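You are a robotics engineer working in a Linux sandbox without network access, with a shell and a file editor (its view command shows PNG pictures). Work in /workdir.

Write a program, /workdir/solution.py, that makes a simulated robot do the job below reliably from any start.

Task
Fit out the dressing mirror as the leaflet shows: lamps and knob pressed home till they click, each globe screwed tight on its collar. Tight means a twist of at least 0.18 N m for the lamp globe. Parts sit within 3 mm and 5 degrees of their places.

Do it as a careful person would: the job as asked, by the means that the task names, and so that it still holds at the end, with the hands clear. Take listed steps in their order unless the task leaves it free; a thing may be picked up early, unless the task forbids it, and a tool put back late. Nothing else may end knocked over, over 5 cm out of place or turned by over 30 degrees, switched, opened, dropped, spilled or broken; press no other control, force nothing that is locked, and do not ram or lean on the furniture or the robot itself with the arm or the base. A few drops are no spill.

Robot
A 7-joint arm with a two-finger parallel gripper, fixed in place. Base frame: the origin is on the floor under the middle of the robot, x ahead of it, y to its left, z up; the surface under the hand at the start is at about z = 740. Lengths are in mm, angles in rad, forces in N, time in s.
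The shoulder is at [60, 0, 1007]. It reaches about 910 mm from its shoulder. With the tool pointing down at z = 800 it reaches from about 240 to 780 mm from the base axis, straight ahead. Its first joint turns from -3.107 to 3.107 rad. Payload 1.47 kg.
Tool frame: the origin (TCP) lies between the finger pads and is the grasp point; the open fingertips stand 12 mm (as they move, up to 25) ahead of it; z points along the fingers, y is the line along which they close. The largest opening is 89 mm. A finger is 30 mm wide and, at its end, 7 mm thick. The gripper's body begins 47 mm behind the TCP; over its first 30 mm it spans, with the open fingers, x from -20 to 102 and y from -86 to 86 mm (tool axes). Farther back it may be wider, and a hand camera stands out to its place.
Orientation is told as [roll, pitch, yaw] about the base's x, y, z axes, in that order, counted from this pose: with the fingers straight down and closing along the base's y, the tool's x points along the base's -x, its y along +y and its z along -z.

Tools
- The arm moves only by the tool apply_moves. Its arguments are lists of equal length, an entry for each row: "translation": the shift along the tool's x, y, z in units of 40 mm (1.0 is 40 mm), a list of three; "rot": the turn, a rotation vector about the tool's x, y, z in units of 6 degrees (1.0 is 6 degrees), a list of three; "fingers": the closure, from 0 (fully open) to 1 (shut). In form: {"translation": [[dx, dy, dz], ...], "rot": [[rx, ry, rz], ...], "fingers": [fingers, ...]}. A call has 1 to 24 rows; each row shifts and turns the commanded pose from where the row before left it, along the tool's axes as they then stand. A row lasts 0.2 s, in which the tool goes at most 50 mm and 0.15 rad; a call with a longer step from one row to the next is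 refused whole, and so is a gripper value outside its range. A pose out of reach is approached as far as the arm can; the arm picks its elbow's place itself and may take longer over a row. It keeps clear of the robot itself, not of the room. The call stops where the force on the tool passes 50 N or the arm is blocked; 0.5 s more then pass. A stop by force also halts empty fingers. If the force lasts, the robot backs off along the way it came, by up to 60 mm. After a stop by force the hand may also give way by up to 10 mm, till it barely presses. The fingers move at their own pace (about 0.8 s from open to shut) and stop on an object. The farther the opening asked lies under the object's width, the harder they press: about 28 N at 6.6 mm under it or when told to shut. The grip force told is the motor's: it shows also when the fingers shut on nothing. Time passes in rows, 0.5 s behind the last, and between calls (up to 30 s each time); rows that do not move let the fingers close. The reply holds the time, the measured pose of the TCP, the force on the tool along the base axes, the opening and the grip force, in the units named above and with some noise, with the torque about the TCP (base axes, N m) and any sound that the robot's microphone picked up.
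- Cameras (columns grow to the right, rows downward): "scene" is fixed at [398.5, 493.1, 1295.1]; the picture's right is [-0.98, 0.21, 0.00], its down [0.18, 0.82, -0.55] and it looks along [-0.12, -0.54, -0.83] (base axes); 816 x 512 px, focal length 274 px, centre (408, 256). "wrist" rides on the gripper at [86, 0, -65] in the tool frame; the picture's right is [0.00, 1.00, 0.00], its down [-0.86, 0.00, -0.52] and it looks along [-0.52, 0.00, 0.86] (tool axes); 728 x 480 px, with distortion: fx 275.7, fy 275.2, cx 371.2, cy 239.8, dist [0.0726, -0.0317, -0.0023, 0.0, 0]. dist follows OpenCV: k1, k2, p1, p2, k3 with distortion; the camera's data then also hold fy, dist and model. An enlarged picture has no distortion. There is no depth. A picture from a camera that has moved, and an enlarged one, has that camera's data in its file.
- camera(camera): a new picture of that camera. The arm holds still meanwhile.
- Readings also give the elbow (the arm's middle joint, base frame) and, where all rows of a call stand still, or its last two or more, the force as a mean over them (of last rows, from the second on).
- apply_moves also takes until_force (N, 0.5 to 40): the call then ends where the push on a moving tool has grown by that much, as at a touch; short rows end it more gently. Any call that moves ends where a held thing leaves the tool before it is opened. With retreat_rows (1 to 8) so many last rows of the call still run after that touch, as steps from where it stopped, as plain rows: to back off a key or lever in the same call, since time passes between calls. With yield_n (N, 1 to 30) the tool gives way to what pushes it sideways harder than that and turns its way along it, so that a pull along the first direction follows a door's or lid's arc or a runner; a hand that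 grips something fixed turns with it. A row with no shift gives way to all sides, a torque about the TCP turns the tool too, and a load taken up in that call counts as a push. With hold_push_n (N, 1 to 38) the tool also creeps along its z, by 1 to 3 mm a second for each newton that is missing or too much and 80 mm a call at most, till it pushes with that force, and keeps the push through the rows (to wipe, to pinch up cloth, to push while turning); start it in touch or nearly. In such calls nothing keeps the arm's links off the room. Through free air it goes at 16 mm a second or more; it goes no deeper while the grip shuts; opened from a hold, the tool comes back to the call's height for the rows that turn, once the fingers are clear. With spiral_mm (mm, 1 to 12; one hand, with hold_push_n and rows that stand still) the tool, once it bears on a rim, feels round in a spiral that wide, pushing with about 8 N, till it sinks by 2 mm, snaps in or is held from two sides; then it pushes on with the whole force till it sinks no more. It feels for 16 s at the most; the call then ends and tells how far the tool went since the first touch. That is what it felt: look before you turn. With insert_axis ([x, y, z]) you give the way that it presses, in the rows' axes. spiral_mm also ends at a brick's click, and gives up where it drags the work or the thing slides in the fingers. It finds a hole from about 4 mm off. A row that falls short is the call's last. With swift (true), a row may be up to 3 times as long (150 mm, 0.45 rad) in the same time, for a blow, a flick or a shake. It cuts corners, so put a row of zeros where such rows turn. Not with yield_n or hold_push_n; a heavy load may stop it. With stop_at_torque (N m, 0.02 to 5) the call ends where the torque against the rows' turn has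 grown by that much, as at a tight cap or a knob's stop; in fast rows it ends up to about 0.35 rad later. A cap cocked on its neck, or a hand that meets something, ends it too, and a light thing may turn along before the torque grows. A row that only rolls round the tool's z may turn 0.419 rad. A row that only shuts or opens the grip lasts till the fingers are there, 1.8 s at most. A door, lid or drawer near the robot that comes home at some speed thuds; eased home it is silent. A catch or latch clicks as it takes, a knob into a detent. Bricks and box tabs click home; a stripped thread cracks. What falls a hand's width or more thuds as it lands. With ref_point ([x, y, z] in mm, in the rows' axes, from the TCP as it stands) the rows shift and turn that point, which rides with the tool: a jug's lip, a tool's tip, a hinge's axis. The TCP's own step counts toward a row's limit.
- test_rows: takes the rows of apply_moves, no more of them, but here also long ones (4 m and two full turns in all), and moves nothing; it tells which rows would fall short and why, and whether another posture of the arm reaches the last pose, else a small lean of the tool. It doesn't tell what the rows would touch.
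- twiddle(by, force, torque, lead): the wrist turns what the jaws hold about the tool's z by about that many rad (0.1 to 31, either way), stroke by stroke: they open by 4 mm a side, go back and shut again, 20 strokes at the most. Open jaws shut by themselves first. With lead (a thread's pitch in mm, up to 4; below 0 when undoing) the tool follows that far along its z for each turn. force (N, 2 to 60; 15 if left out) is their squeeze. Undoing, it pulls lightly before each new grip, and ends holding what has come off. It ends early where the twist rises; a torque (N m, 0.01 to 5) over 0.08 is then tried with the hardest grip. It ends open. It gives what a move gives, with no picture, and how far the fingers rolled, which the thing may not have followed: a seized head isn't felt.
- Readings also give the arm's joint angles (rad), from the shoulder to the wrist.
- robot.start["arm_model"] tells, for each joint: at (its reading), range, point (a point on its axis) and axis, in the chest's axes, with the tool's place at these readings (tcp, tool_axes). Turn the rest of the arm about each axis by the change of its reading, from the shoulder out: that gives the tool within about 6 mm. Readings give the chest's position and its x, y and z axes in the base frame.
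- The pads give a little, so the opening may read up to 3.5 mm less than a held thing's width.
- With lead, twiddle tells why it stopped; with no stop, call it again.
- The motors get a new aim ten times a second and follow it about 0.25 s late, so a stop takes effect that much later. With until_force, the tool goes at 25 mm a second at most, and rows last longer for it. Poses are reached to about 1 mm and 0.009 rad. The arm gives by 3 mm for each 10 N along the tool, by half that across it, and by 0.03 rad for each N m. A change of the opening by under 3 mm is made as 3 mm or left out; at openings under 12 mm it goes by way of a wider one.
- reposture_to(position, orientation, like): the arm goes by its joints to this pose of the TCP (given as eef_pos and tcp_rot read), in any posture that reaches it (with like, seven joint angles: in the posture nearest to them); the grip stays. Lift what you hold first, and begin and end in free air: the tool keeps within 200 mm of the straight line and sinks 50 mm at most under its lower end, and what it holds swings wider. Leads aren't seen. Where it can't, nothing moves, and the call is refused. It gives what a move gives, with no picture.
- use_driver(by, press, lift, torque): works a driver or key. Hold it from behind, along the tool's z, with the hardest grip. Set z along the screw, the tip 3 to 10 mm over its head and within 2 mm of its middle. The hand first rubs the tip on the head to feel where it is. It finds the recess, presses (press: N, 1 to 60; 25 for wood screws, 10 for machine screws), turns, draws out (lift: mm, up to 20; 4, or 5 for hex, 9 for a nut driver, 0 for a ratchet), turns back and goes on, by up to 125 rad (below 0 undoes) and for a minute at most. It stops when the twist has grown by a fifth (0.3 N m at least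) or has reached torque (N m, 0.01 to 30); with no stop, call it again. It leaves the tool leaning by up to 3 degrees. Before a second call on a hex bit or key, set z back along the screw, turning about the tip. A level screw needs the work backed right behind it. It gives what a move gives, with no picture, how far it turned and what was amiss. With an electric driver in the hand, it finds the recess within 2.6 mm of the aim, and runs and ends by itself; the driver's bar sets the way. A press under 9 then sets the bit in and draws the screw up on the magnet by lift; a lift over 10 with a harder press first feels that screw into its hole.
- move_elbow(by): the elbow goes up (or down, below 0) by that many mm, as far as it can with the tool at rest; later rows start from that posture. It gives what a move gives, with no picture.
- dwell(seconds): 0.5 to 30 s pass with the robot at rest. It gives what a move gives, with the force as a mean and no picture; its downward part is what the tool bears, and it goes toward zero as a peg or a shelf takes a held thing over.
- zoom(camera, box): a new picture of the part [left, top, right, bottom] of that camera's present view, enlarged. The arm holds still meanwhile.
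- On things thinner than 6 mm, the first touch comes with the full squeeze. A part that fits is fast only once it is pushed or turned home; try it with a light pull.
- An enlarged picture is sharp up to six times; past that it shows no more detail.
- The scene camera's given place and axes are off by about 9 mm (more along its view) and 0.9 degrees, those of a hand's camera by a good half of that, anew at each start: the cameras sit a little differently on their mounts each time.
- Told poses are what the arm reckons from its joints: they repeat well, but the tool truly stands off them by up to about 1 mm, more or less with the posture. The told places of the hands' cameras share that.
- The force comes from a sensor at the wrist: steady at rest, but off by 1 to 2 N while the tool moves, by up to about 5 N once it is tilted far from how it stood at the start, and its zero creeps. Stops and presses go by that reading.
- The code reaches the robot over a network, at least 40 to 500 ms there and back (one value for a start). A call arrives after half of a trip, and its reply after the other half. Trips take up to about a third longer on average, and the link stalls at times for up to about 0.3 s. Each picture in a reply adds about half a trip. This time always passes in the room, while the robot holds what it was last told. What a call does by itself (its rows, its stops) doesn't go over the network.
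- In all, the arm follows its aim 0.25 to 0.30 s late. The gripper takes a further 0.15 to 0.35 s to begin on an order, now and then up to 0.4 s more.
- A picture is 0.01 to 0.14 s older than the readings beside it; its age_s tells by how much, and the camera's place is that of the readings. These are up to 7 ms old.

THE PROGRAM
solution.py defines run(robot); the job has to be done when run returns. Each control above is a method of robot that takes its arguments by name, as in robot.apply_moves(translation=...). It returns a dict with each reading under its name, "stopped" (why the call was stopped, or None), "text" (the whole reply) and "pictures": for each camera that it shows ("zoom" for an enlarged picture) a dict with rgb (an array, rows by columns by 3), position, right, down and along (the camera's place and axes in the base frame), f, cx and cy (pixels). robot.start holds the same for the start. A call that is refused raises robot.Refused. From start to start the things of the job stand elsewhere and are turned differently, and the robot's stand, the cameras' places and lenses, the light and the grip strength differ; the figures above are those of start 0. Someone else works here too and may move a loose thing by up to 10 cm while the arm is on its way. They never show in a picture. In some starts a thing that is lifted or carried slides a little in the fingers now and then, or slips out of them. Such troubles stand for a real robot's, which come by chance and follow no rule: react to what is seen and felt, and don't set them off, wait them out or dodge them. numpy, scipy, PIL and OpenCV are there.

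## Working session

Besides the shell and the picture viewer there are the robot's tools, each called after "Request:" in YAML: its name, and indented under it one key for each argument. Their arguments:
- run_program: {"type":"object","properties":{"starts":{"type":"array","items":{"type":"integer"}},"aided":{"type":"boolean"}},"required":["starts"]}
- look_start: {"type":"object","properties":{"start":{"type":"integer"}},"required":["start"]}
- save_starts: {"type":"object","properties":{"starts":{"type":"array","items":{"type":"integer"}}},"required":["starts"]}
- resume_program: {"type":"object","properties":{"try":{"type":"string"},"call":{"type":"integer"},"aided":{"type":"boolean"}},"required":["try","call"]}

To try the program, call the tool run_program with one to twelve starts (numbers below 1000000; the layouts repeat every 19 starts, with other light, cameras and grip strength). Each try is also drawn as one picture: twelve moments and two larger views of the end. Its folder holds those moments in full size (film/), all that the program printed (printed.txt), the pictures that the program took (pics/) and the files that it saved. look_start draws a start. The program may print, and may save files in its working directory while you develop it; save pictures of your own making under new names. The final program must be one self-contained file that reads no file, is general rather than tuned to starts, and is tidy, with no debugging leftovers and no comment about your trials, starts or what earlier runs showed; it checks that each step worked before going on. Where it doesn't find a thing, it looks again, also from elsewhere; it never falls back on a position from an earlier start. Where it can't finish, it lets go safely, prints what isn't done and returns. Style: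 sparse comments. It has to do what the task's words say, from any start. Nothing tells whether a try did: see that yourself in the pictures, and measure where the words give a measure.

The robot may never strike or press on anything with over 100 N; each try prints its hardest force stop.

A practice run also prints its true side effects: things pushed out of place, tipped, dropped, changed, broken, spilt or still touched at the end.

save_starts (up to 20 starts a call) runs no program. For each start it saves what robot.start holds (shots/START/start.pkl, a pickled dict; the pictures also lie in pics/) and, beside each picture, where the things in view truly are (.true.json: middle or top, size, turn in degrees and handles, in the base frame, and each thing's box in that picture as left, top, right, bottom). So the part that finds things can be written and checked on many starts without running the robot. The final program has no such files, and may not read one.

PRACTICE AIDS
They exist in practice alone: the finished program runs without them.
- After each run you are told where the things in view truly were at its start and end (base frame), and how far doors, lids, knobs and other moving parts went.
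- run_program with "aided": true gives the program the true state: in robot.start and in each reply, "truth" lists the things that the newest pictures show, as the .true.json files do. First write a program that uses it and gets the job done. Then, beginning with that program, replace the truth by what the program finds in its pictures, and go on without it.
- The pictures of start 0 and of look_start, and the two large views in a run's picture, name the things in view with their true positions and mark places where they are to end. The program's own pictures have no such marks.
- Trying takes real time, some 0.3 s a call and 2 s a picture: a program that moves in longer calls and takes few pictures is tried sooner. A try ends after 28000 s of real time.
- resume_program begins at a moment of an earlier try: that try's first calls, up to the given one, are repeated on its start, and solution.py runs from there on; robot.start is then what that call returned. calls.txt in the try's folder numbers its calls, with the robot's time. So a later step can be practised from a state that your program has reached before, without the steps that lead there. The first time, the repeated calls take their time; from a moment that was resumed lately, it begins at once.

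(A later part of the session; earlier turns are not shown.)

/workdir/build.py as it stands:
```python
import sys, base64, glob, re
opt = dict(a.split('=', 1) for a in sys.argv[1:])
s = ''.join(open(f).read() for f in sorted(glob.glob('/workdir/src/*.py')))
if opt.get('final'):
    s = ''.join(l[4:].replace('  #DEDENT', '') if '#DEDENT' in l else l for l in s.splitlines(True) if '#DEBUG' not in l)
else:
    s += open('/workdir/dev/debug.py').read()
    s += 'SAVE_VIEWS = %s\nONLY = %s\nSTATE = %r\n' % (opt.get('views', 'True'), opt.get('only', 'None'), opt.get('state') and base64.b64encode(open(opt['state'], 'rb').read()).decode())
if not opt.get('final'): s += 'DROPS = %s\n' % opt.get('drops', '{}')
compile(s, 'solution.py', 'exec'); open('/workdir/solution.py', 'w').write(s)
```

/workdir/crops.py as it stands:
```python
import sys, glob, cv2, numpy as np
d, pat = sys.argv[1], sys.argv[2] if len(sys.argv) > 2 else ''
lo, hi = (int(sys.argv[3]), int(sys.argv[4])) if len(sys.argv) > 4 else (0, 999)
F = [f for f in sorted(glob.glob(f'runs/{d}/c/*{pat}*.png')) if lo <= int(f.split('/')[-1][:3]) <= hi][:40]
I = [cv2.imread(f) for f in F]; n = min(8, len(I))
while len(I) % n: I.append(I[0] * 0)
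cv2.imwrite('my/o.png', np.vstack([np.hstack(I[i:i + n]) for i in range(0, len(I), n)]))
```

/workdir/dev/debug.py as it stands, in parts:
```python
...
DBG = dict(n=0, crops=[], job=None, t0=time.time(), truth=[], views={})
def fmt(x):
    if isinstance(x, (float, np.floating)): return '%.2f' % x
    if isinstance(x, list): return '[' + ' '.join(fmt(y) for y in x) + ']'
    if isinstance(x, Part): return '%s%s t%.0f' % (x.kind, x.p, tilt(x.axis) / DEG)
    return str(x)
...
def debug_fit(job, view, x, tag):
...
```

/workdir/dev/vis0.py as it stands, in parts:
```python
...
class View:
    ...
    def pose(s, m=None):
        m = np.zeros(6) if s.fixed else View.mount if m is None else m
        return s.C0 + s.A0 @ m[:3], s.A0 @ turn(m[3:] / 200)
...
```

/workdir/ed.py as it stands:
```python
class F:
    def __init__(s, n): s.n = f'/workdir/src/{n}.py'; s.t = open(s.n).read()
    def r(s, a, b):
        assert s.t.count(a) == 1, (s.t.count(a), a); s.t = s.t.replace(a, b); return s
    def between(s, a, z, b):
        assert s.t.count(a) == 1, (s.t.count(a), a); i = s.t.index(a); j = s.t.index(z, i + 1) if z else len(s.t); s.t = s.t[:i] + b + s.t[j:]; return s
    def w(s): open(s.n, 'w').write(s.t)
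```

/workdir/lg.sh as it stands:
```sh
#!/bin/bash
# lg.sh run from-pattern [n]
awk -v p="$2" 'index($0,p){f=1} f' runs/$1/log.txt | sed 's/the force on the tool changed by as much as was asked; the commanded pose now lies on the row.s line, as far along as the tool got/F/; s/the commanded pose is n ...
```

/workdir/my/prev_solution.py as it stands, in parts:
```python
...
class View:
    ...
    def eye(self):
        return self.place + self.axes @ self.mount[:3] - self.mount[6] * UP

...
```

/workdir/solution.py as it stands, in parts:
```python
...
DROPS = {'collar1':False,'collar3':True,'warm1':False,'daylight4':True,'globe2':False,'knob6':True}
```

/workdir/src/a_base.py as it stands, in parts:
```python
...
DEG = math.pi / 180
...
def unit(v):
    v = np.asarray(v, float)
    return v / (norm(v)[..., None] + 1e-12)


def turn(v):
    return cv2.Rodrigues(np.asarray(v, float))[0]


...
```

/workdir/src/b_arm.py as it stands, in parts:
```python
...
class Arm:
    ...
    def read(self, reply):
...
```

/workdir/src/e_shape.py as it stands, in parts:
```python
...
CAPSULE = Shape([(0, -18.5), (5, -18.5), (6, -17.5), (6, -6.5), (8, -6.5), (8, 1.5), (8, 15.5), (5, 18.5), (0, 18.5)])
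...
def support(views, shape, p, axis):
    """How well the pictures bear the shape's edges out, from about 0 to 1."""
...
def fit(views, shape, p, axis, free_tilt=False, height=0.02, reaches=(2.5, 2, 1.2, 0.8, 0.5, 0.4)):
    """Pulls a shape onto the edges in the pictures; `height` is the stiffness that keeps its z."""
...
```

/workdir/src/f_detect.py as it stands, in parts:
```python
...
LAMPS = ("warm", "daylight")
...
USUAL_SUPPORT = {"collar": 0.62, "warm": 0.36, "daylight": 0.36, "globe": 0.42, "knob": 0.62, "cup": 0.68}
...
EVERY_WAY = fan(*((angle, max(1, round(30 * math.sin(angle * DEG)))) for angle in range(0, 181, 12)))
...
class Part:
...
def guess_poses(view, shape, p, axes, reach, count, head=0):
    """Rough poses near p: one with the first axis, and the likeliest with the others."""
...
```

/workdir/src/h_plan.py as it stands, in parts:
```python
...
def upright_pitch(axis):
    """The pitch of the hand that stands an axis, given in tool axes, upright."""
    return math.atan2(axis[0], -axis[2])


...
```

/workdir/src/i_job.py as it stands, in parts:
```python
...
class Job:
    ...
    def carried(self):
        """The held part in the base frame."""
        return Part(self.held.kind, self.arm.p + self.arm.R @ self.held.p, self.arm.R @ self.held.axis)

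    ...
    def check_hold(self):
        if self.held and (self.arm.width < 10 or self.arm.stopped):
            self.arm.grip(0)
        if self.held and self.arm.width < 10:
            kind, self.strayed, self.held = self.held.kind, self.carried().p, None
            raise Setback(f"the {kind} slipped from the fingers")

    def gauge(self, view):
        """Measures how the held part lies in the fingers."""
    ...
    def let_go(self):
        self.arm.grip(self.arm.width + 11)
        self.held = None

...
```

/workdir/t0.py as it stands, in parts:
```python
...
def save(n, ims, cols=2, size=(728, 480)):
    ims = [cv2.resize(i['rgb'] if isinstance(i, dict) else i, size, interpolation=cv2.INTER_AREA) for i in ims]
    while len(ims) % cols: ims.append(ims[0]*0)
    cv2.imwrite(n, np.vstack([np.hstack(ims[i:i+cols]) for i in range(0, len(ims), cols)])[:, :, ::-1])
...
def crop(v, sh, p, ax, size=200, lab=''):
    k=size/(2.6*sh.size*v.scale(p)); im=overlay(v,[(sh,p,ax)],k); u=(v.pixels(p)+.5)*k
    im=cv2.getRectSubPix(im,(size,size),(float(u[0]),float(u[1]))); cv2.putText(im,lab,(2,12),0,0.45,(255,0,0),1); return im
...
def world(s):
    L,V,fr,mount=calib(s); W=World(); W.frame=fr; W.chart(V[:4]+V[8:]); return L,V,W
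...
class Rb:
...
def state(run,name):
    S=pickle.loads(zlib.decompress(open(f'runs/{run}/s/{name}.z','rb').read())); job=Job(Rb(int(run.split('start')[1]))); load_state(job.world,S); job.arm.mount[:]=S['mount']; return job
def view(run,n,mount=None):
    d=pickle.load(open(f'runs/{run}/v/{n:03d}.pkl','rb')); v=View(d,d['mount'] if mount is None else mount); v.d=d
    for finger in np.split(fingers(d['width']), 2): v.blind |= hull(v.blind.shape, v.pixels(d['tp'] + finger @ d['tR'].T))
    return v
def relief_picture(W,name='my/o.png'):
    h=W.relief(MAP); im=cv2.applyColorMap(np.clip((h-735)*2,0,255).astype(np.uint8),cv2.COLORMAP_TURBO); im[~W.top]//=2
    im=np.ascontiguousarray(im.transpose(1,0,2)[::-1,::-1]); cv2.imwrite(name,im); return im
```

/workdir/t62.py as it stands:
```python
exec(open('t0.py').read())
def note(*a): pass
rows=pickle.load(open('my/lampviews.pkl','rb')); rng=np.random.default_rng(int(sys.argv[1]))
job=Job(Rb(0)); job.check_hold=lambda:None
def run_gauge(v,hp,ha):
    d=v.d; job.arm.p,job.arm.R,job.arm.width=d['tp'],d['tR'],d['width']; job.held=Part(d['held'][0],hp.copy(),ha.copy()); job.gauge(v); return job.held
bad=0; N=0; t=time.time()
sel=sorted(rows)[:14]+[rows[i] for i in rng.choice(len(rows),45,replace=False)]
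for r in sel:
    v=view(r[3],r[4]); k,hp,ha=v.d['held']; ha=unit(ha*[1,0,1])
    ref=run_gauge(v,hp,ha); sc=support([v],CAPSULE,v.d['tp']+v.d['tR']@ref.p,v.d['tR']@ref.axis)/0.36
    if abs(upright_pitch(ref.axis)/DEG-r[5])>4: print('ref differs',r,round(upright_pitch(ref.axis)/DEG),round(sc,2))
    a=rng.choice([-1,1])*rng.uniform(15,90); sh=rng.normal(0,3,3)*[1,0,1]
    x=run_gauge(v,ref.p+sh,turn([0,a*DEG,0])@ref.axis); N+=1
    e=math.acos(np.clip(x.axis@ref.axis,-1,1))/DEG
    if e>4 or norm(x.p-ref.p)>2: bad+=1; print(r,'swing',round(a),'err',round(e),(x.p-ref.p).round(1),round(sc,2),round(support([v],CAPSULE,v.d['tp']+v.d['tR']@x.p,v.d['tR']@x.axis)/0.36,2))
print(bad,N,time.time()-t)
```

```bash
cd /workdir; grep "#60 held" runs/042_start28/log.txt; cat > t63.py <<'E'
exec(open('t0.py').read())
job=Job(Rb(0)); job.check_hold=lambda:None
def note(*a): print(*[fmt(x) for x in a])
ims=[]
for run,n in (('042_start28',60),('042_start36',65),('042_start35',62),('041_start4',68)):
    v=view(run,n); d=v.d; k,hp,ha=d['held']; ha=unit(ha*[1,0,1]); print(run,n,d['width'],hp,ha)
    job.arm.p,job.arm.R,job.arm.width=d['tp'],d['tR'],d['width']; job.held=Part(k,hp.copy(),ha.copy()); a=job.carried(); job.gauge(v); b=job.carried()
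    ims+=[crop(v,CAPSULE,a.p,a.axis,300,'prior'),crop(v,CAPSULE,b.p,b.axis,300,'fit')]
save('my/o.png',ims,4,(300,300))
E
python3 t63.py
```

```text
 561 #60 held [0.6 0.1 0.6] 114.74 116.28 -55.34 [1.42 1.42 1.42 1.42]
042_start28 60 38.1 [-10.52  -0.    20.57] [ 0.91 -0.    0.42]
held [ 4.81 -7.06  5.42] 114.74 83.56 0.82 [0.22 0.28 0.33 0.38]
held [ 3.21 -7.89  1.24] 114.74 51.98 -1.29 [0.66 0.76 0.91 0.92]
042_start36 65 37.4 [-10.51   0.    19.55] [-0.64  0.   -0.77]
held [ 1.68 -6.5  -0.01] -39.57 -47.96 -5.43 [0.12 0.12 0.16 0.32]
held [-1.62  9.23 -3.05] -39.57 51.06 0.71 [0.54 0.57 0.69 0.76]
042_start35 62 37.3 [-2.99  0.   20.06] [-1.    0.   -0.01]
held [ 0.58 -3.    0.63] -89.53 -124.74 1.68 [0.22 0.29 0.37 0.47]
held [ 1.33 12.16 -5.44] -89.53 53.78 -1.91 [0.50 0.55 0.60 0.79]
041_start4 68 36.8 [-0.67  0.   18.69] [0.84 0.   0.55]
held [-1.57  1.32 -6.4 ] 123.03 118.15 0.38 [0.24 0.32 0.39 0.47]
held [ 2.06  8.46 -1.98] 123.03 -128.72 -1.36 [0.59 0.60 0.60 0.73]
```

View /workdir/my/o.png

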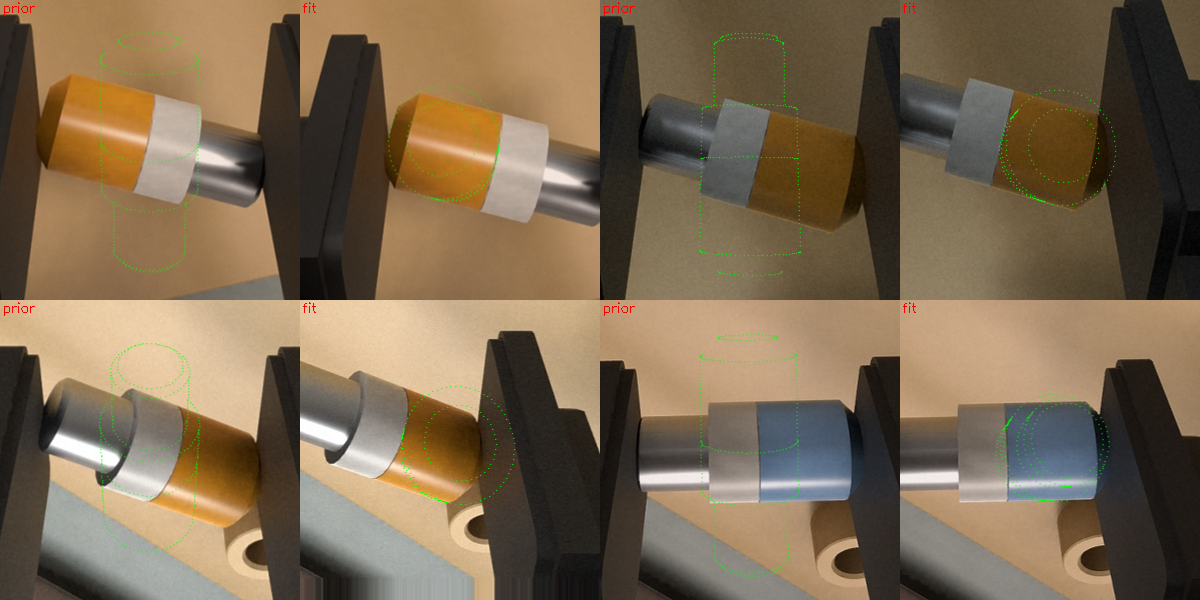

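```bash
cd /workdir; cat > p4.py <<'E'
from ed import F
F('i_job').r('''        if part.kind in LAMPS and arm.width < 19:
            self.held.axis = unit(self.held.axis * [1, 0, 1])
''','').between('''    def gauge(self, view):''','''    def let_go(self):''','''    def gauge(self, view):
        """Measures how the held part lies in the fingers: near the pose it should have, else in any pose."""
        self.check_hold()
        arm, held, view = self.arm, self.held, copy.copy(view)
        view.blind = np.zeros_like(view.blind)
        crosswise = held.kind in LAMPS and arm.width < 19
        if crosswise:
            held.axis = unit(held.axis * [1, 0, 1])
        load = self.carried()

        def swung(angles):
            return [turn(arm.R[:, 1] * angle * DEG) @ load.axis for angle in angles]

        anyhow = [swung(range(a, a + 60, 8)) for a in range(0, 360, 60)] if crosswise else [EVERY_WAY]
        least, (fair, sure) = 0.6, (1.1, 1.35) if held.kind in LAMPS else (0.6, 0.85)
        for fans, reach in (([swung((0, -12, 12, -25, 25))], 7), (anyhow, 16)):
            guesses = [guess for axes in fans for guess in guess_poses(view, load.shape, load.p, axes, reach, 3)]
            fits = [fit([view], load.shape, p, axis, True, 0.05) for p, axis in [(load.p, load.axis)] + guesses]
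            scores = [support([view], load.shape, *pose) / USUAL_SUPPORT[load.kind] for pose in fits]
            p, axis = fits[int(np.argmax(scores + np.eye(len(fits))[0] * 0.08))]
            debug_fit(self, view, Part(load.kind, p, axis, max(scores)), "held")  #DEBUG
            note("held", (p - arm.p) @ arm.R - held.p, upright_pitch(held.axis) / DEG, upright_pitch(axis @ arm.R) / DEG, (axis @ arm.R)[1] / DEG, sorted(scores)[-4:])  #DEBUG
            if max(scores) > least:
                held.p, held.axis = (p - arm.p) @ arm.R, axis @ arm.R
            if max(scores) > sure:
                break
            least = max(max(scores) + 0.2, fair)
        if held.kind == "collar" and held.axis[2] > 0:
            held.axis = -held.axis

''').w()
E
python3 p4.py; sed -i 's/k,hp,ha=v.d\[.held.\]; ha=unit(ha\*\[1,0,1\])/k,hp,ha=v.d["held"]; v.blind[:]=0/' t62.py; python3 t62.py 1
```

```text
ref differs (np.float64(0.95), 0.4, 'warm', '045_start46', 103, 61, 14) 90 1.58
ref differs (np.float64(1.04), 0.0, 'warm', '045_start46', 77, 40, 5) -90 1.58
(np.float64(1.04), 0.86, 'warm', '045_start46', 102, 90, 90) swing 29 err 2 [-1.6 -0.6  1.6] 1.04 1.29
ref differs (np.float64(1.17), 1.57, 'daylight', '042_start21', 75, -7, 90) 9 1.17
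ref differs (np.float64(1.18), 1.6, 'warm', '042_start32', 44, -84, 90) -107 1.18
(np.float64(1.22), 1.13, 'warm', '041_start1', 55, -76, 88) swing 47 err 3 [-2.2 -0.2  1.6] 1.21 1.2
ref differs (np.float64(1.18), 1.6, 'warm', '042_start32', 44, -84, 90) -107 1.18
(np.float64(1.45), 1.35, 'daylight', '042_start25', 82, 65, 1) swing 72 err 17 [6.8 0.5 0.9] 1.45 1.15
(np.float64(1.58), 0.22, 'warm', '041_start17', 44, 55, 1) swing 36 err 11 [-0.3  0.8  5.8] 1.58 1.33
4 59 89.87269926071167
```

```bash
cd /workdir; python3 - <<'E'
from ed import F
F('i_job').r('if score > 0.55 * USUAL_SUPPORT[kind] and rise < high:','if score > (1.05 if kind in LAMPS else 0.62) * USUAL_SUPPORT[kind] and rise < high:').w()
E
./lg.sh 045_start46 '===== knob 6' 60 200 | grep -v push; python3 crops.py 045_start46 '' 174 193
```

```text
2056 #167 ===== knob 6 real 4092
2065 #169 hover knob[675.7 211.7 756.4] t1 1.27 1.18
2065 #169 grasp knob [675.7 211.7 756.4] 0.51 cost 1.65 pitch -0.11 26.00 36.00 [-0.5  0.  18.1]
2071 #169 shut 25.50 [0.20 0.50 0.30]
2078 #169 STOP test: the held thing left the tool  [557.80 309.80 905.10] [0.40 0.30 -0.10] 0.00 [insert:1520 peer:1508 travel:1208 fly:222 jump:209]
2078 #169 TROUBLE the arm was stopped on its way
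2078 #169   at [557.8 309.8 905. ] 0.00 test: the held thing left the tool  | joints allow a turn about the tool's z of: [5.061, -1.745] | chest position: [-0.3, -0.0, 1007.0] | chest axes: [[1.0, 0.0
2078 #169 TROUBLE the knob slipped from the fingers
2078 #169   at [557.8 309.8 905. ] 0.00 None 
2084 #171 frame [463.4 400.9 768. ] 45.58 [-1.  -1.6 -4.8 -1.8 -0.7  0.6  0.1] 9 [0.3 0.6 0.9]
2091 #173 stock + knob(587,284,749 t178 1.16) -
2132 #175 hover knob[587.1 284.7 748.6] t180 0.97 0.86
2132 #175 grasp knob [587.1 284.7 748.6] 179.76 cost 30.59 pitch -35.05 26.00 33.00 [ 3.3 -0.  24.4]
2138 #175 shut 24.10 [0.60 0.70 0.20]
2147 #176 held [-1.   0.8  0.3] 145.27 144.96 0.12 [0.56 0.65 0.44 0.65 0.43]
2147 #176 held [-0. -0.  0.] 144.96 144.98 0.07 [0.56 0.34 0.65 0.65 0.51]
2154 #176 lay True [ 0.7  0.4 -0.7] knob[596.7 156.3 762.5] t90 55.00
2167 #178 hover knob[595.6 157.  761.1] t86 0.76 1.04
2167 #178 grasp knob [595.6 157.  761.1] 85.65 cost 12.85 pitch -25.00 26.00 36.00 [ 2.3 -0.  17.9]
2173 #178 shut 25.50 [0.10 0.70 0.70]
2178 #179 held [-1.  -0.1  1.5] 60.67 60.48 -0.72 [1.03 1.03 0.89 0.90 0.73]
2183 #179 lay False [ 0.2  0.2 -0.9] knob[596.1 156.2 760.4] t90 -29.50
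2195 #181 hover knob[596.4 156.1 761.1] t86 0.82 1.08
2195 #181 grasp knob [596.4 156.1 761.1] 86.01 cost 12.89 pitch -25.00 26.00 36.00 [ 2.3  0.  17.9]
2201 #181 shut 25.50 [0.30 0.80 0.40]
2205 #182 held [-1.   0.3  1.4] 60.92 60.39 -0.07 [1.05 1.05 0.97 0.90 1.05]
2209 #182 lay False [ 0.2 -0.6 -0.9] knob[596.2 155.4 760.4] t90 -29.50
2222 #184 hover knob[596.6 155.5 761.2] t86 0.83 1.10
2222 #184 grasp knob [596.6 155.5 761.2] 85.88 cost 12.88 pitch -25.00 26.00 36.00 [ 2.3  0.  17.8]
2229 #184 shut 25.50 [0.20 0.80 0.40]
2233 #185 held [-1.   0.3  1.6] 60.89 60.46 -0.41 [0.97 0.97 0.81 0.82 0.97]
2238 #185 lay False [ 0.6 -0.2 -0.8] knob[596.5 155.7 760.5] t90 -29.50
2250 #187 hover knob[596.3 155.2 761.2] t86 0.85 1.11
2258 #188 hover knob[596.6 156.5 761.2] t86 0.86 0.83
2258 #188 grasp knob [596.6 156.5 761.2] 85.75 cost 3.31 pitch 60.00 26.00 36.00 [-7.  -0.  15.3]
2264 #188 shut 25.20 [0.20 0.80 0.40]
2273 #189 held [-1.2 -0.3  1.3] -25.76 -25.45 0.08 [0.69 0.69 0.76 0.36 0.69]
2273 #189 held [0. 0. 0.] -25.45 -25.45 0.08 [0.69 0.69 0.40 0.48 0.72]
2273 #189 seat [ 0.8  0.7 -0. ] 0.43
2277 #190 held [-0.2  0.4 -0.8] -25.45 -25.41 0.22 [0.83 0.83 0.58 0.41 0.83]
2277 #190 held [0. 0. 0.] -25.41 -25.41 0.22 [0.83 0.83 0.68 0.80 0.52]
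2283 #190 lay False [ 0.1 -0.1 -0.6] knob[596.1 155.9 767.6] t0 -25.41
2285 #190 TROUBLE the knob does not sit well in the hand
2285 #190   at [608.2 162.9 822.5] 36.00 None 
2295 #192 hover knob[596.9 156.9 756.4] t0 1.30 1.23
2295 #192 grasp knob [596.9 156.9 756.4] 0.20 cost 1.68 pitch 0.03 26.00 36.00 [-0.5  0.  18. ]
2302 #192 shut 25.90 [-0.10 0.80 0.50]
2306 #193 held [0.2 0.8 0.3] -0.15 -0.13 0.05 [1.00 1.00 0.79 0.67 0.57]
2306 #193 seat [-0.   0.7 -0. ] 0.54
2312 #193 insert knob 6 room 11.00 depth 11.82 off [ 0.4 -0.1] [0.50 0.70 1.00] False 
2315 #194 inspect knob 1.10 0 (np.float64(0.0), np.float64(0.0))
2330 #194 press 26 snap None
2334 #194 end real 4427
```

View /workdir/my/o.png

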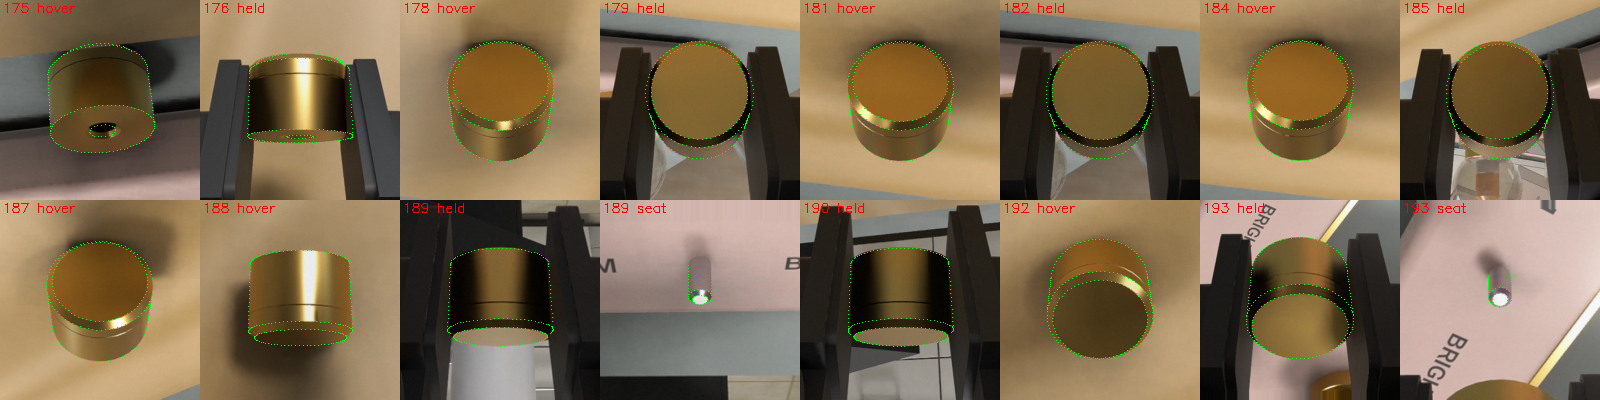

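```bash
cd /workdir; cat >> dev/debug.py <<'E'
    def apply_moves(s, **k):
        job = DBG['job']; step = DBG.get('step'); z0 = job.arm.p[2]
        lift = job.held and DROPS.get('lift' + str(step)) and not s.count.get(step) and job.arm.width > 10 and len(k['translation']) > 1 and 'until_force' not in k
        if not lift: return s.robot.apply_moves(**k)
        up = np.sum(k['translation'], 0) * 40 @ job.arm.R[2]
        if up < 30: return s.robot.apply_moves(**k)
        s.count[step] = 1; n = DROPS['lift' + step]; z = [[0, 0, 0]]
        s.robot.apply_moves(**{a: b[:n] for a, b in k.items()})
        s.robot.apply_moves(translation=z, rot=z, fingers=[max(0, 1 - (job.arm.width + 8) / 89)])
        return dict(s.robot.apply_moves(translation=z, rot=z, fingers=[1]), stopped='test: the held thing left the tool')
E
python3 build.py "drops={'liftcollar0':3,'liftcollar4':2,'liftwarm0':3,'liftwarm2':2,'liftdaylight5':3,'liftglobe0':2,'liftglobe4':3,'liftknob6':3}"
```

```text
(no output)
```

Request:
run_program:
  starts: [58,62,67,71]
  aided: true

```text
start 58: the program ran to its end; ended at 2589 s after 875 calls; force stops 0; side effects: lm globe0 on the floor; picture: runs/046_start58/film.png
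truly, at the start (base frame, mm): mirror frame middle [598.0, 63.0, 763.0], turned -83.0 degrees; lamp collar middle [532.0, 434.0, 752.0], turned 128.0 degrees; lamp collar middle [515.0, 355.0, 752.0], turned -90.0 degrees; lamp collar middle [515.0, 287.0, 752.0], turned -90.0 degrees; lamp collar middle [416.0, 448.0, 750.0], turned 41.0 degrees; lamp collar middle [426.0, 378.0, 752.0], turned -54.0 degrees; lamp collar middle [447.0, 287.0, 752.0], turned -90.0 degrees; warm lamp capsule middle [722.0, 353.0, 748.0], turned 154.0 degrees; lamp globe middle [433.0, -159.0, 773.0], turned 14.0 degrees; daylight lamp capsule middle [665.0, 411.0, 756.0], turned 103.0 degrees; lamp globe middle [445.0, -237.0, 773.0], turned -170.0 degrees; warm lamp capsule middle [685.0, 355.0, 748.0], turned -59.0 degrees; lamp globe middle [552.0, -208.0, 773.0], turned -179.0 degrees; warm lamp capsule middle [597.0, 336.0, 756.0], turned 107.0 degrees; lamp globe middle [557.0, -425.0, 764.0], turned -96.0 degrees; daylight lamp capsule middle [667.0, 468.0, 748.0], turned -44.0 degrees
truly, at the end (base frame, mm): mirror frame middle [597.0, 63.0, 763.0], turned -83.0 degrees; lamp collar middle [583.0, 177.0, 772.0], turned -52.0 degrees; lamp collar middle [612.0, -51.0, 772.0], turned 124.0 degrees; lamp collar middle [532.0, -61.0, 772.0], turned -98.0 degrees; lamp collar middle [503.0, 167.0, 772.0], turned 86.0 degrees; lamp collar middle [662.0, 187.0, 772.0], turned 5.0 degrees; lamp collar middle [690.0, -41.0, 772.0], turned -36.0 degrees; warm lamp capsule middle [532.0, -61.0, 793.0], turned 150.0 degrees; lamp globe middle [225.0, -204.0, 24.0], turned -169.0 degrees; daylight lamp capsule middle [611.0, -51.0, 793.0], turned 120.0 degrees; lamp globe middle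 [662.0, 187.0, 801.0], turned -118.0 degrees; warm lamp capsule middle [503.0, 168.0, 793.0], turned 122.0 degrees; lamp globe middle [532.0, -61.0, 801.0], turned -99.0 degrees; warm lamp capsule middle [691.0, -41.0, 793.0], turned 50.0 degrees; lamp globe middle [611.0, -51.0, 801.0], turned 156.0 degrees; daylight lamp capsule middle [583.0, 177.0, 793.0], turned 116.0 degrees
Trying again: the collar does not show under the hand
Trying again: the hand did not get where it was sent
Trying again: the collar slipped from the fingers
Trying again: the hand did not get where it was sent
Trying again: the collar slipped from the fingers
Trying again: the hand did not get where it was sent
Trying again: the warm slipped from the fingers
Trying again: the hand did not get where it was sent
Trying again: the warm slipped from the fingers
Trying again: the hand did not get where it was sent
Trying again: the daylight slipped from the fingers
Trying again: the hand did not get where it was sent
Trying again: the globe slipped from the fingers
Trying again: the hand did not get where it was sent
Trying again: the globe slipped from the fingers
Trying again: the globe is not where it was
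Stopping: no loose globe is to be found
Not done: globe on socket 6, knob on the shaft

start 62: the program ran to its end; ended at 1146 s after 528 calls; force stops 0; side effects: none; picture: runs/046_start62/film.png
truly, at the start (base frame, mm): mirror frame middle [553.0, 62.0, 763.0], turned -90.0 degrees; lamp collar middle [478.0, 450.0, 752.0], turned -137.0 degrees; lamp collar middle [531.0, 256.0, 752.0], turned -53.0 degrees; lamp collar middle [465.0, 287.0, 752.0], turned -90.0 degrees; lamp collar middle [389.0, 441.0, 752.0], turned 158.0 degrees; lamp collar middle [397.0, 355.0, 752.0], turned -90.0 degrees; lamp collar middle [350.0, 296.0, 749.0], turned -157.0 degrees; warm lamp capsule middle [612.0, 447.0, 756.0], turned 174.0 degrees; lamp globe middle [405.0, -136.0, 773.0], turned 110.0 degrees; daylight lamp capsule middle [675.0, 426.0, 748.0], turned 1.0 degrees; lamp globe middle [369.0, -283.0, 773.0], turned -106.0 degrees; warm lamp capsule middle [680.0, 257.0, 748.0], turned -36.0 degrees; lamp globe middle [490.0, -163.0, 773.0], turned -90.0 degrees; warm lamp capsule middle [349.0, 393.0, 751.0], turned 132.0 degrees; lamp globe middle [481.0, -454.0, 763.0], turned 12.0 degrees; daylight lamp capsule middle [530.0, 420.0, 768.0], turned -90.0 degrees
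truly, at the end (base frame, mm): mirror frame middle [553.0, 62.0, 763.0], turned -90.0 degrees; lamp collar middle [634.0, 177.0, 772.0], turned -72.0 degrees; lamp collar middle [553.0, -52.0, 772.0], turned 142.0 degrees; lamp collar middle [554.0, 177.0, 772.0], turned -25.0 degrees; lamp collar middle [474.0, 177.0, 772.0], turned -51.0 degrees; lamp collar middle [633.0, -53.0, 772.0], turned 85.0 degrees; lamp collar middle [472.0, -52.0, 772.0], turned 168.0 degrees; warm lamp capsule middle [474.0, 178.0, 793.0], turned 116.0 degrees; lamp globe middle [405.0, -136.0, 773.0], turned 110.0 degrees; daylight lamp capsule middle [675.0, 426.0, 748.0], turned 1.0 degrees; lamp globe middle [369.0, -283.0, 773.0], turned -106.0 degrees; warm lamp capsule middle [633.0, -53.0, 793.0], turned -167.0 degrees; lamp globe middle [490.0, -163.0, 773.0], turned -90.0 degrees; warm lamp capsule middle [473.0, -52.0, 793.0], turned 91.0 degrees; lamp globe middle [481.0, -454.0, 763.0], turned 12.0 degrees; daylight lamp capsule middle [530.0, 420.0, 768.0], turned -90.0 degrees
Trying again: the hand did not get where it was sent
Trying again: the collar slipped from the fingers
Trying again: the hand did not get where it was sent
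Trying again: the collar slipped from the fingers
Trying again: the hand did not get where it was sent
Trying again: the warm slipped from the fingers
Trying again: the hand did not get where it was sent
Trying again: the warm slipped from the fingers
Trying again: no grasp on the warm holds up
Trying again: no grasp on the warm holds up
Trying again: no grasp on the warm holds up
Trying again: there is no room to take the warm
Trying again: there is no room to take the warm
Trying again: there is no room to take the warm
Trying again: there is no room to take the warm
Trying again: there is no room to take the warm
Stopping: no loose warm is to be found
Not done: warm on socket 4, daylight on socket 5, daylight on socket 6, globe on socket 1, globe on socket 2, globe on socket 3, globe on socket 4, globe on socket 5, globe on socket 6, knob on the shaft

start 67: the program ran to its end; ended at 1248 s after 563 calls; force stops 0; side effects: none; picture: runs/046_start67/film.png
truly, at the start (base frame, mm): mirror frame middle [467.0, 417.0, 763.0], turned -45.0 degrees; lamp collar middle [154.0, 632.0, 752.0], turned 79.0 degrees; lamp collar middle [219.0, 580.0, 752.0], turned -45.0 degrees; lamp collar middle [275.0, 513.0, 752.0], turned -141.0 degrees; lamp collar middle [123.0, 580.0, 752.0], turned -45.0 degrees; lamp collar middle [172.0, 487.0, 752.0], turned 53.0 degrees; lamp collar middle [361.0, 578.0, 752.0], turned -166.0 degrees; warm lamp capsule middle [299.0, 789.0, 748.0], turned 38.0 degrees; lamp globe middle [512.0, 149.0, 773.0], turned -5.0 degrees; daylight lamp capsule middle [406.0, 629.0, 748.0], turned -59.0 degrees; lamp globe middle [634.0, 48.0, 773.0], turned 7.0 degrees; warm lamp capsule middle [382.0, 663.0,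 748.0], turned 153.0 degrees; lamp globe middle [580.0, 232.0, 773.0], turned -28.0 degrees; warm lamp capsule middle [211.0, 696.0, 756.0], turned -117.0 degrees; lamp globe middle [661.0, 133.0, 773.0], turned -149.0 degrees; daylight lamp capsule middle [39.0, 596.0, 748.0], turned -14.0 degrees
truly, at the end (base frame, mm): mirror frame middle [467.0, 417.0, 763.0], turned -45.0 degrees; lamp collar middle [329.0, 442.0, 772.0], turned 93.0 degrees; lamp collar middle [548.0, 335.0, 772.0], turned -19.0 degrees; lamp collar middle [442.0, 555.0, 772.0], turned -26.0 degrees; lamp collar middle [605.0, 393.0, 772.0], turned 144.0 degrees; lamp collar middle [492.0, 279.0, 772.0], turned 18.0 degrees; lamp collar middle [385.0, 499.0, 772.0], turned 102.0 degrees; warm lamp capsule middle [605.0, 392.0, 793.0], turned -140.0 degrees; lamp globe middle [512.0, 149.0, 773.0], turned -5.0 degrees; daylight lamp capsule middle [459.0, 646.0, 748.0], turned 28.0 degrees; lamp globe middle [634.0, 48.0, 773.0], turned 7.0 degrees; warm lamp capsule middle [442.0, 555.0, 793.0], turned 137.0 degrees; lamp globe middle [580.0, 232.0, 773.0], turned -28.0 degrees; warm lamp capsule middle [491.0, 279.0, 793.0], turned 139.0 degrees; lamp globe middle [661.0, 133.0, 773.0], turned -149.0 degrees; daylight lamp capsule middle [548.0, 336.0, 793.0], turned -34.0 degrees
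Trying again: the hand did not get where it was sent
Trying again: the collar slipped from the fingers
Trying again: the hand did not get where it was sent
Trying again: the collar slipped from the fingers
Trying again: the hand did not get where it was sent
Trying again: the warm slipped from the fingers
Trying again: the hand did not get where it was sent
Trying again: the warm slipped from the fingers
Trying again: the hand did not get where it was sent
Trying again: the daylight slipped from the fingers
Trying again: there is no room to take the daylight
Trying again: there is no room to take the daylight
Trying again: there is no room to take the daylight
Trying again: there is no room to take the daylight
Trying again: there is no room to take the daylight
Stopping: no loose daylight is to be found
Not done: daylight on socket 6, globe on socket 1, globe on socket 2, globe on socket 3, globe on socket 4, globe on socket 5, globe on socket 6, knob on the shaft

start 71: the program ran to its end; ended at 2128 s after 745 calls; force stops 0; side effects: none; picture: runs/046_start71/film.png
truly, at the start (base frame, mm): mirror frame middle [368.0, 448.0, 763.0], turned -45.0 degrees; lamp collar middle [36.0, 667.0, 752.0], turned 43.0 degrees; lamp collar middle [144.0, 797.0, 749.0], turned -42.0 degrees; lamp collar middle [96.0, 748.0, 750.0], turned -136.0 degrees; lamp collar middle [13.0, 616.0, 752.0], turned -46.0 degrees; lamp collar middle [128.0, 600.0, 752.0], turned 32.0 degrees; lamp collar middle [144.0, 521.0, 752.0], turned 80.0 degrees; warm lamp capsule middle [166.0, 732.0, 756.0], turned 148.0 degrees; lamp globe middle [435.0, 131.0, 773.0], turned -99.0 degrees; daylight lamp capsule middle [258.0, 776.0, 748.0], turned -108.0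 degrees; lamp globe middle [559.0, 80.0, 773.0], turned 1.0 degrees; warm lamp capsule middle [334.0, 698.0, 748.0], turned 106.0 degrees; lamp globe middle [505.0, 209.0, 773.0], turned -34.0 degrees; warm lamp capsule middle [226.0, 555.0, 748.0], turned -127.0 degrees; lamp globe middle [631.0, 180.0, 773.0], turned 139.0 degrees; daylight lamp capsule middle [210.0, 647.0, 756.0], turned 153.0 degrees
truly, at the end (base frame, mm): mirror frame middle [366.0, 448.0, 763.0], turned -44.0 degrees; lamp collar middle [228.0, 471.0, 772.0], turned 85.0 degrees; lamp collar middle [449.0, 367.0, 772.0], turned 21.0 degrees; lamp collar middle [284.0, 528.0, 772.0], turned -41.0 degrees; lamp collar middle [505.0, 424.0, 772.0], turned 179.0 degrees; lamp collar middle [340.0, 585.0, 772.0], turned 72.0 degrees; lamp collar middle [392.0, 310.0, 772.0], turned 105.0 degrees; warm lamp capsule middle [340.0, 585.0, 793.0], turned -143.0 degrees; lamp globe middle [284.0, 528.0, 801.0], turned 75.0 degrees; daylight lamp capsule middle [284.0, 528.0, 793.0], turned 1.0 degrees; lamp globe middle [393.0, 310.0, 801.0], turned -73.0 degrees; warm lamp capsule middle [505.0, 424.0, 793.0], turned -172.0 degrees; lamp globe middle [340.0, 585.0, 801.0], turned 154.0 degrees; warm lamp capsule middle [393.0, 310.0, 793.0], turned 124.0 degrees; lamp globe middle [505.0, 424.0, 801.0], turned 167.0 degrees; daylight lamp capsule middle [449.0, 367.0, 793.0], turned 154.0 degrees
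Trying again: the hand did not get where it was sent
Trying again: the collar slipped from the fingers
Trying again: the hand did not get where it was sent
Trying again: the collar slipped from the fingers
Trying again: the hand did not get where it was sent
Trying again: the warm slipped from the fingers
Trying again: the hand did not get where it was sent
Trying again: the warm slipped from the fingers
Trying again: the fingers missed the warm
Trying again: the hand did not get where it was sent
Trying again: the daylight slipped from the fingers
Trying again: the hand did not get where it was sent
Trying again: the globe slipped from the fingers
Trying again: the hand did not get where it was sent
Trying again: the globe slipped from the fingers
Trying again: the hand did not get where it was sent
Trying again: the knob slipped from the fingers
The mirror is fitted out.
```

```bash
cd /workdir; ./sm.sh 046_start62 046_start67 046_start58 046_start71 | grep -E '####|!!|end' | sed 's/the hand did not get where it was sent//g; s/slipped from the fingers/SLIP/g' | cut -c1-420; ./lg.sh 046_start62 '===== warm 2' 60 170 | grep -v -E 'push| at ' | head -30;  ./lg.sh 046_start67 '===== daylight 5' 30 170 | grep -v -E 'push| at ' | head -14
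```

```text
##### 046_start62
60s #17 collar0: g(t14 c1 p-2) STOP !!#19 !! !!#19 the collar SLIP!! frame g(t13 c1 p-1) s.54 ins11/12 i0.92@-3
320s #39 collar4: g(t0 c2 p-0) STOP !!#41 !! !!#41 the collar SLIP!! frame g(t1 c3 p0) s.52 ins19/18 i1.08@0
480s #54 warm0: g(t102 c5 p-35) STOP !!#56 !! !!#56 the warm SLIP!! gone-knob g(t101 c7 p-35) s.62 ins7/7 i1.63@2 P31
648s #69 warm2: g(t100 c17 p2) STOP !!#71 !! !!#71 the warm SLIP!! frame !!#80 no grasp on the warm holds up!! !!#84 no grasp on the warm holds up!! !!#88 no grasp on the warm holds up!! g(t90 c16 p38) lay g(t90 c4 p-25) s.53 ins8/9 i1.75@2 P18
905s #95 warm3: !!#97 there is no room to take the warm!! !!#99 there is no room to take the warm!! !!#101 there is no room to take the warm!! !!#103 there is no room to take the warm!! !!#105 there is no room to take the warm!! frame gone-globe frame frame gone-globe gone-knob gone-knob gone-knob gone-knob
1115 #139 end real 2526
##### 046_start67
56s #17 collar0: g(t2 c2 p2) STOP !!#19 !! !!#19 the collar SLIP!! gone-knob g(t1 c2 p0) s.55 ins18/18 i1.08@0
302s #37 collar4: g(t1 c3 p0) STOP !!#39 !! !!#39 the collar SLIP!! g(t0 c2 p-0) s.62 ins18/18 i0.96@-2
429s #49 warm0: g(t90 c15 p0) STOP !!#51 !! !!#51 the warm SLIP!! g(t91 c15 p0) lay g(t90 c5 p-25) s.59 ins8/8 i1.75@1 P28
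658s #67 warm2: g(t90 c16 p50) STOP !!#69 !! !!#69 the warm SLIP!! g(t90 c16 p25) lay g(t90 c6 p-25) s.52 ins4/7* WB7 i1.78@0 P28
912s #89 daylight5: g(t89 c17 p25) STOP !!#91 !! !!#91 the daylight SLIP!! frame !!#97 there is no room to take the daylight!! !!#99 there is no room to take the daylight!! !!#101 there is no room to take the daylight!! !!#103 there is no room to take the daylight!! !!#105 there is no room to take the daylight!! frame gone-knob gone-knob frame gone-knob frame gone-globe
1216 #140 end real 2557
##### 046_start58
72s #17 collar0: !!#19 the collar does not show under the hand!! gone-collar g(t0 c2 p0) STOP !!#21 !! !!#21 the collar SLIP!! g(t1 c2 p1) s.57 ins18/18* i0.89@0
368s #39 collar4: g(t1 c3 p0) STOP !!#41 !! !!#41 the collar SLIP!! g(t0 c2 p0) s.54 ins18/18 i1.18@-1
518s #51 warm0: g(t89 c9 p-24) STOP !!#53 !! !!#53 the warm SLIP!! frame gone-knob g(t90 c16 p25) lay g(t90 c4 p-25) s.63 ins8/8 i1.70@2 P30
788s #71 warm2: g(t90 c16 p-0) STOP !!#73 !! !!#73 the warm SLIP!! g(t90 c7 p-25) s.59 ins8/8 i1.80@1 P26
1130s #93 daylight5: g(t89 c15 p25) STOP !!#95 !! !!#95 the daylight SLIP!! g(t90 c15 p25) lay g(t90 c4 p-25) s.64 ins8/7 i1.54@1 P19
1276s #104 globe0: g(t1 c0 p0) STOP !!#106 !! !!#106 the globe SLIP!! STOP frame g(t1 c0 p0) s.67 ins4/10* tw18.86 i0.83@0
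1839s #126 globe4: g(t0 c0 p0) STOP !!#128 !! !!#128 the globe SLIP!! frame g(t158 c25 p-25) lay g(t78 c13 p-25) lay g(t1 c0 p0) s.63 ins4/10* tw17.80 tw1.187 i0.95@1
2111s #143 globe5: frame gone-knob frame gone-knob frame gone-globe !!#178 the globe is not where it was!! REF REF REF REF frame frame gone-knob frame gone-knob
2556 #217 end real 5146
##### 046_start71
59s #17 collar0: g(t0 c2 p0) STOP !!#19 !! !!#19 the collar SLIP!! g(t0 c2 p-0) s.50 ins18/18 i1.14@0
315s #37 collar4: g(t14 c3 p24) STOP !!#39 !! !!#39 the collar SLIP!! g(t14 c3 p24) s.52 ins11/11 i1.27@-1
464s #49 warm0: g(t90 c12 p-25) STOP !!#51 !! !!#51 the warm SLIP!! frame g(t89 c14 p0) lay g(t90 c4 p-25) s.61 ins9/9 i1.74@2 P32
720s #69 warm2: g(t91 c15 p-12) STOP !!#71 !! !!#71 the warm SLIP!! frame g(t91 c15 p-12) REF lay g(t90 c4 p-25) !!#80 the fingers missed the warm!! REF REF REF gone-warm g(t90 c4 p-25) s.58 ins7/7 i1.64@3 P14
1065s #96 daylight5: g(t90 c15 p25) STOP !!#98 !! !!#98 the daylight SLIP!! g(t90 c19 p50) lay g(t90 c5 p-25) s.64 ins8/7 i1.60@2 P34
1213s #107 globe0: g(t1 c0 p0) STOP !!#109 !! !!#109 the globe SLIP!! STOP g(t1 c0 p0) s.69 ins4/10* tw17.45 tw1.484 i0.79@0
1748s #127 globe4: g(t1 c0 p0) STOP !!#129 !! !!#129 the globe SLIP!! g(t1 c0 p0) s.67 ins4/10* tw18.13 i0.85@0
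2026s #139 knob6: g(t0 c1 p-0) STOP !!#141 !! !!#141 the knob SLIP!! g(t0 c1 p0) s.43 ins11/11 i1.05@0 P28
2127 #147 end real 3094
 648 #69 ===== warm 2 real 1381
 658 #71 hover warm[441.1 237.7 750. ] t100 1.28 1.24
 658 #71 grasp warm [441.1 237.7 750. ] 99.55 cost 16.56 pitch 2.46 38.32 48.32 [-12.6  -0.   20.5]
 665 #71 shut 37.70 [0.70 -0.30 0.00]
 669 #71 STOP test: the held thing left the tool  [426.70 238.10 791.70] [0.70 -0.20 -0.10] 0.00 [install:1657 place:1642 pick:1418 go:1197 move:181]
 669 #71 TROUBLE the hand did not get where it was sent
 670 #71 TROUBLE the warm slipped from the fingers
 686 #74 frame [554.3  61.2 768. ] -0.38 [ 1.1  0.8 -7.2 -1.1  0.   1.4 -0.6] 7 [0.  0.1 0.1]
 694 #76 stock + warm(442,231,747 t89 1.11) -
 736 #78 hover warm[681.1 256.5 748.1] t89 1.32 1.44 (([ 1.1, -0.5,  0.1]), 90)
 741 #79 hover warm[681.2 256.3 747.6] t90 1.54 1.79 (([ 1.2, -0.7, -0.4]), 90)
 751 #80 hover warm[681.  256.5 748.1] t89 1.17 1.21 (([ 1. , -0.5,  0.1]), 90)
 751 #80 TROUBLE no grasp on the warm holds up
 766 #82 hover warm[680.8 256.5 748.2] t89 1.17 1.21 (([ 0.8, -0.5,  0.2]), 90)
 772 #83 hover warm[681.1 256.4 747.7] t90 1.51 1.76 (([ 1.1, -0.6, -0.3]), 90)
 782 #84 hover warm[680.8 256.5 748.1] t88 1.15 1.17 (([ 0.8, -0.5,  0.1]), 90)
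 782 #84 TROUBLE no grasp on the warm holds up
 797 #86 hover warm[681.  256.5 748.3] t89 1.19 1.22 (([ 1. , -0.5,  0.3]), 90)
 804 #87 hover warm[681.  256.3 747.9] t90 1.54 1.81 (([ 1. , -0.7, -0.1]), 90)
 814 #88 hover warm[680.9 256.4 748.2] t89 1.14 1.12 (([ 0.9, -0.6,  0.2]), 90)
 814 #88 TROUBLE no grasp on the warm holds up
 827 #90 hover warm[681.  256.5 748. ] t90 1.31 1.36 (([ 1. , -0.5, -0. ]), 90)
 827 #90 grasp warm [681.  256.5 748. ] 89.65 cost 16.19 pitch 37.91 38.33 48.33 [-11.   -0.   19.1]
 834 #90 shut 38.10 [-0.10 0.20 0.10]
 846 #91 held [ 0.  -0.6  0. ] -52.02 -50.53 -55.42 [1.34 1.34 1.35 1.35]
 846 #91 held [0. 0. 0.] -50.53 -50.53 -55.42 [0.66 1.34 1.34 1.35]
 852 #91 lay False [ 0.1  0.5 -0.5] warm[444.2 332.5 756. ] t88 32.00
 865 #93 hover warm[446.  326.4 756. ] t90 1.65 1.77 (([ 1. , -0.6, -0. ]), 90)
 865 #93 grasp warm [446.  326.4 756. ] 89.88 cost 4.04 pitch -24.88 15.99 25.99 [-2.3 -0.  25.9]
 871 #93 shut 15.60 [0.40 0.40 0.00]
 912 #89 ===== daylight 5 real 1552
 927 #91 hover daylight[406.9 629.4 747.7] t89 1.27 1.50 (([ 0.9,  0.4, -0.3]), 90)
 927 #91 grasp daylight [406.9 629.4 747.7] 89.44 cost 17.00 pitch 24.85 38.33 45.33 [-7.  -0.  21.2]
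 934 #91 shut 37.90 [-0.30 -0.10 -0.10]
 938 #91 STOP test: the held thing left the tool  [404.50 627.70 803.60] [-0.20 -0.10 -0.10] 0.00 [install:1657 place:1642 pick:1418 go:1197 move:181]
 938 #91 TROUBLE the hand did not get where it was sent
 938 #91 TROUBLE the daylight slipped from the fingers
 959 #94 frame [467.5 417.9 768. ] 45.09 [-5.6  1.3 -1.8 -1.8 -1.1 -0.5 -0.8] 7 [0.2 0.3 0.6]
 966 #96 stock + daylight(460,646,748 t89 1.09) -
 998 #97 TROUBLE there is no room to take the daylight
1004 #99 TROUBLE there is no room to take the daylight
1017 #101 TROUBLE there is no room to take the daylight
1030 #103 TROUBLE there is no room to take the daylight
1044 #105 TROUBLE there is no room to take the daylight
```

```bash
cd /workdir; cat > t64.py <<'E'
exec(open('t0.py').read())
ims=[view('046_start62',n).rgb for n in (96,97)]+[view('046_start67',n).rgb for n in (96,97)]
j=state('046_start62','warm3'); a=relief_picture(j.world,'my/a.png'); print([fmt(x) for x in j.world.parts if x.kind in LAMPS], j.world.frame, j.world.boards)
j=state('046_start67','daylight5'); b=relief_picture(j.world,'my/b.png'); print([fmt(x) for x in j.world.parts if x.kind in LAMPS])
save('my/o.png',ims+[a[:,:,::-1],b[:,:,::-1]],2)
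E
python3 t64.py
```

```text
['daylight[675.8  425.99 748.08] t90', 'warm[442.05 231.5  748.06] t89', 'daylight[533.15 421.57 766.58] t0'] Slab(centre=array([554.31,  61.16, 768.  ]), yaw=np.float64(-0.0067001661581791525), half=(120, 150)) [Slab(centre=array([491.08, 353.11, 748.  ]), yaw=np.float64(3.1365776644167647), half=(124, 100.5)), Slab(centre=array([ 491.72, -224.43,  748.  ]), yaw=np.float64(0.01357536320018602), half=(124, 100.5))]
['daylight[404.07 631.23 748.14] t90']
```

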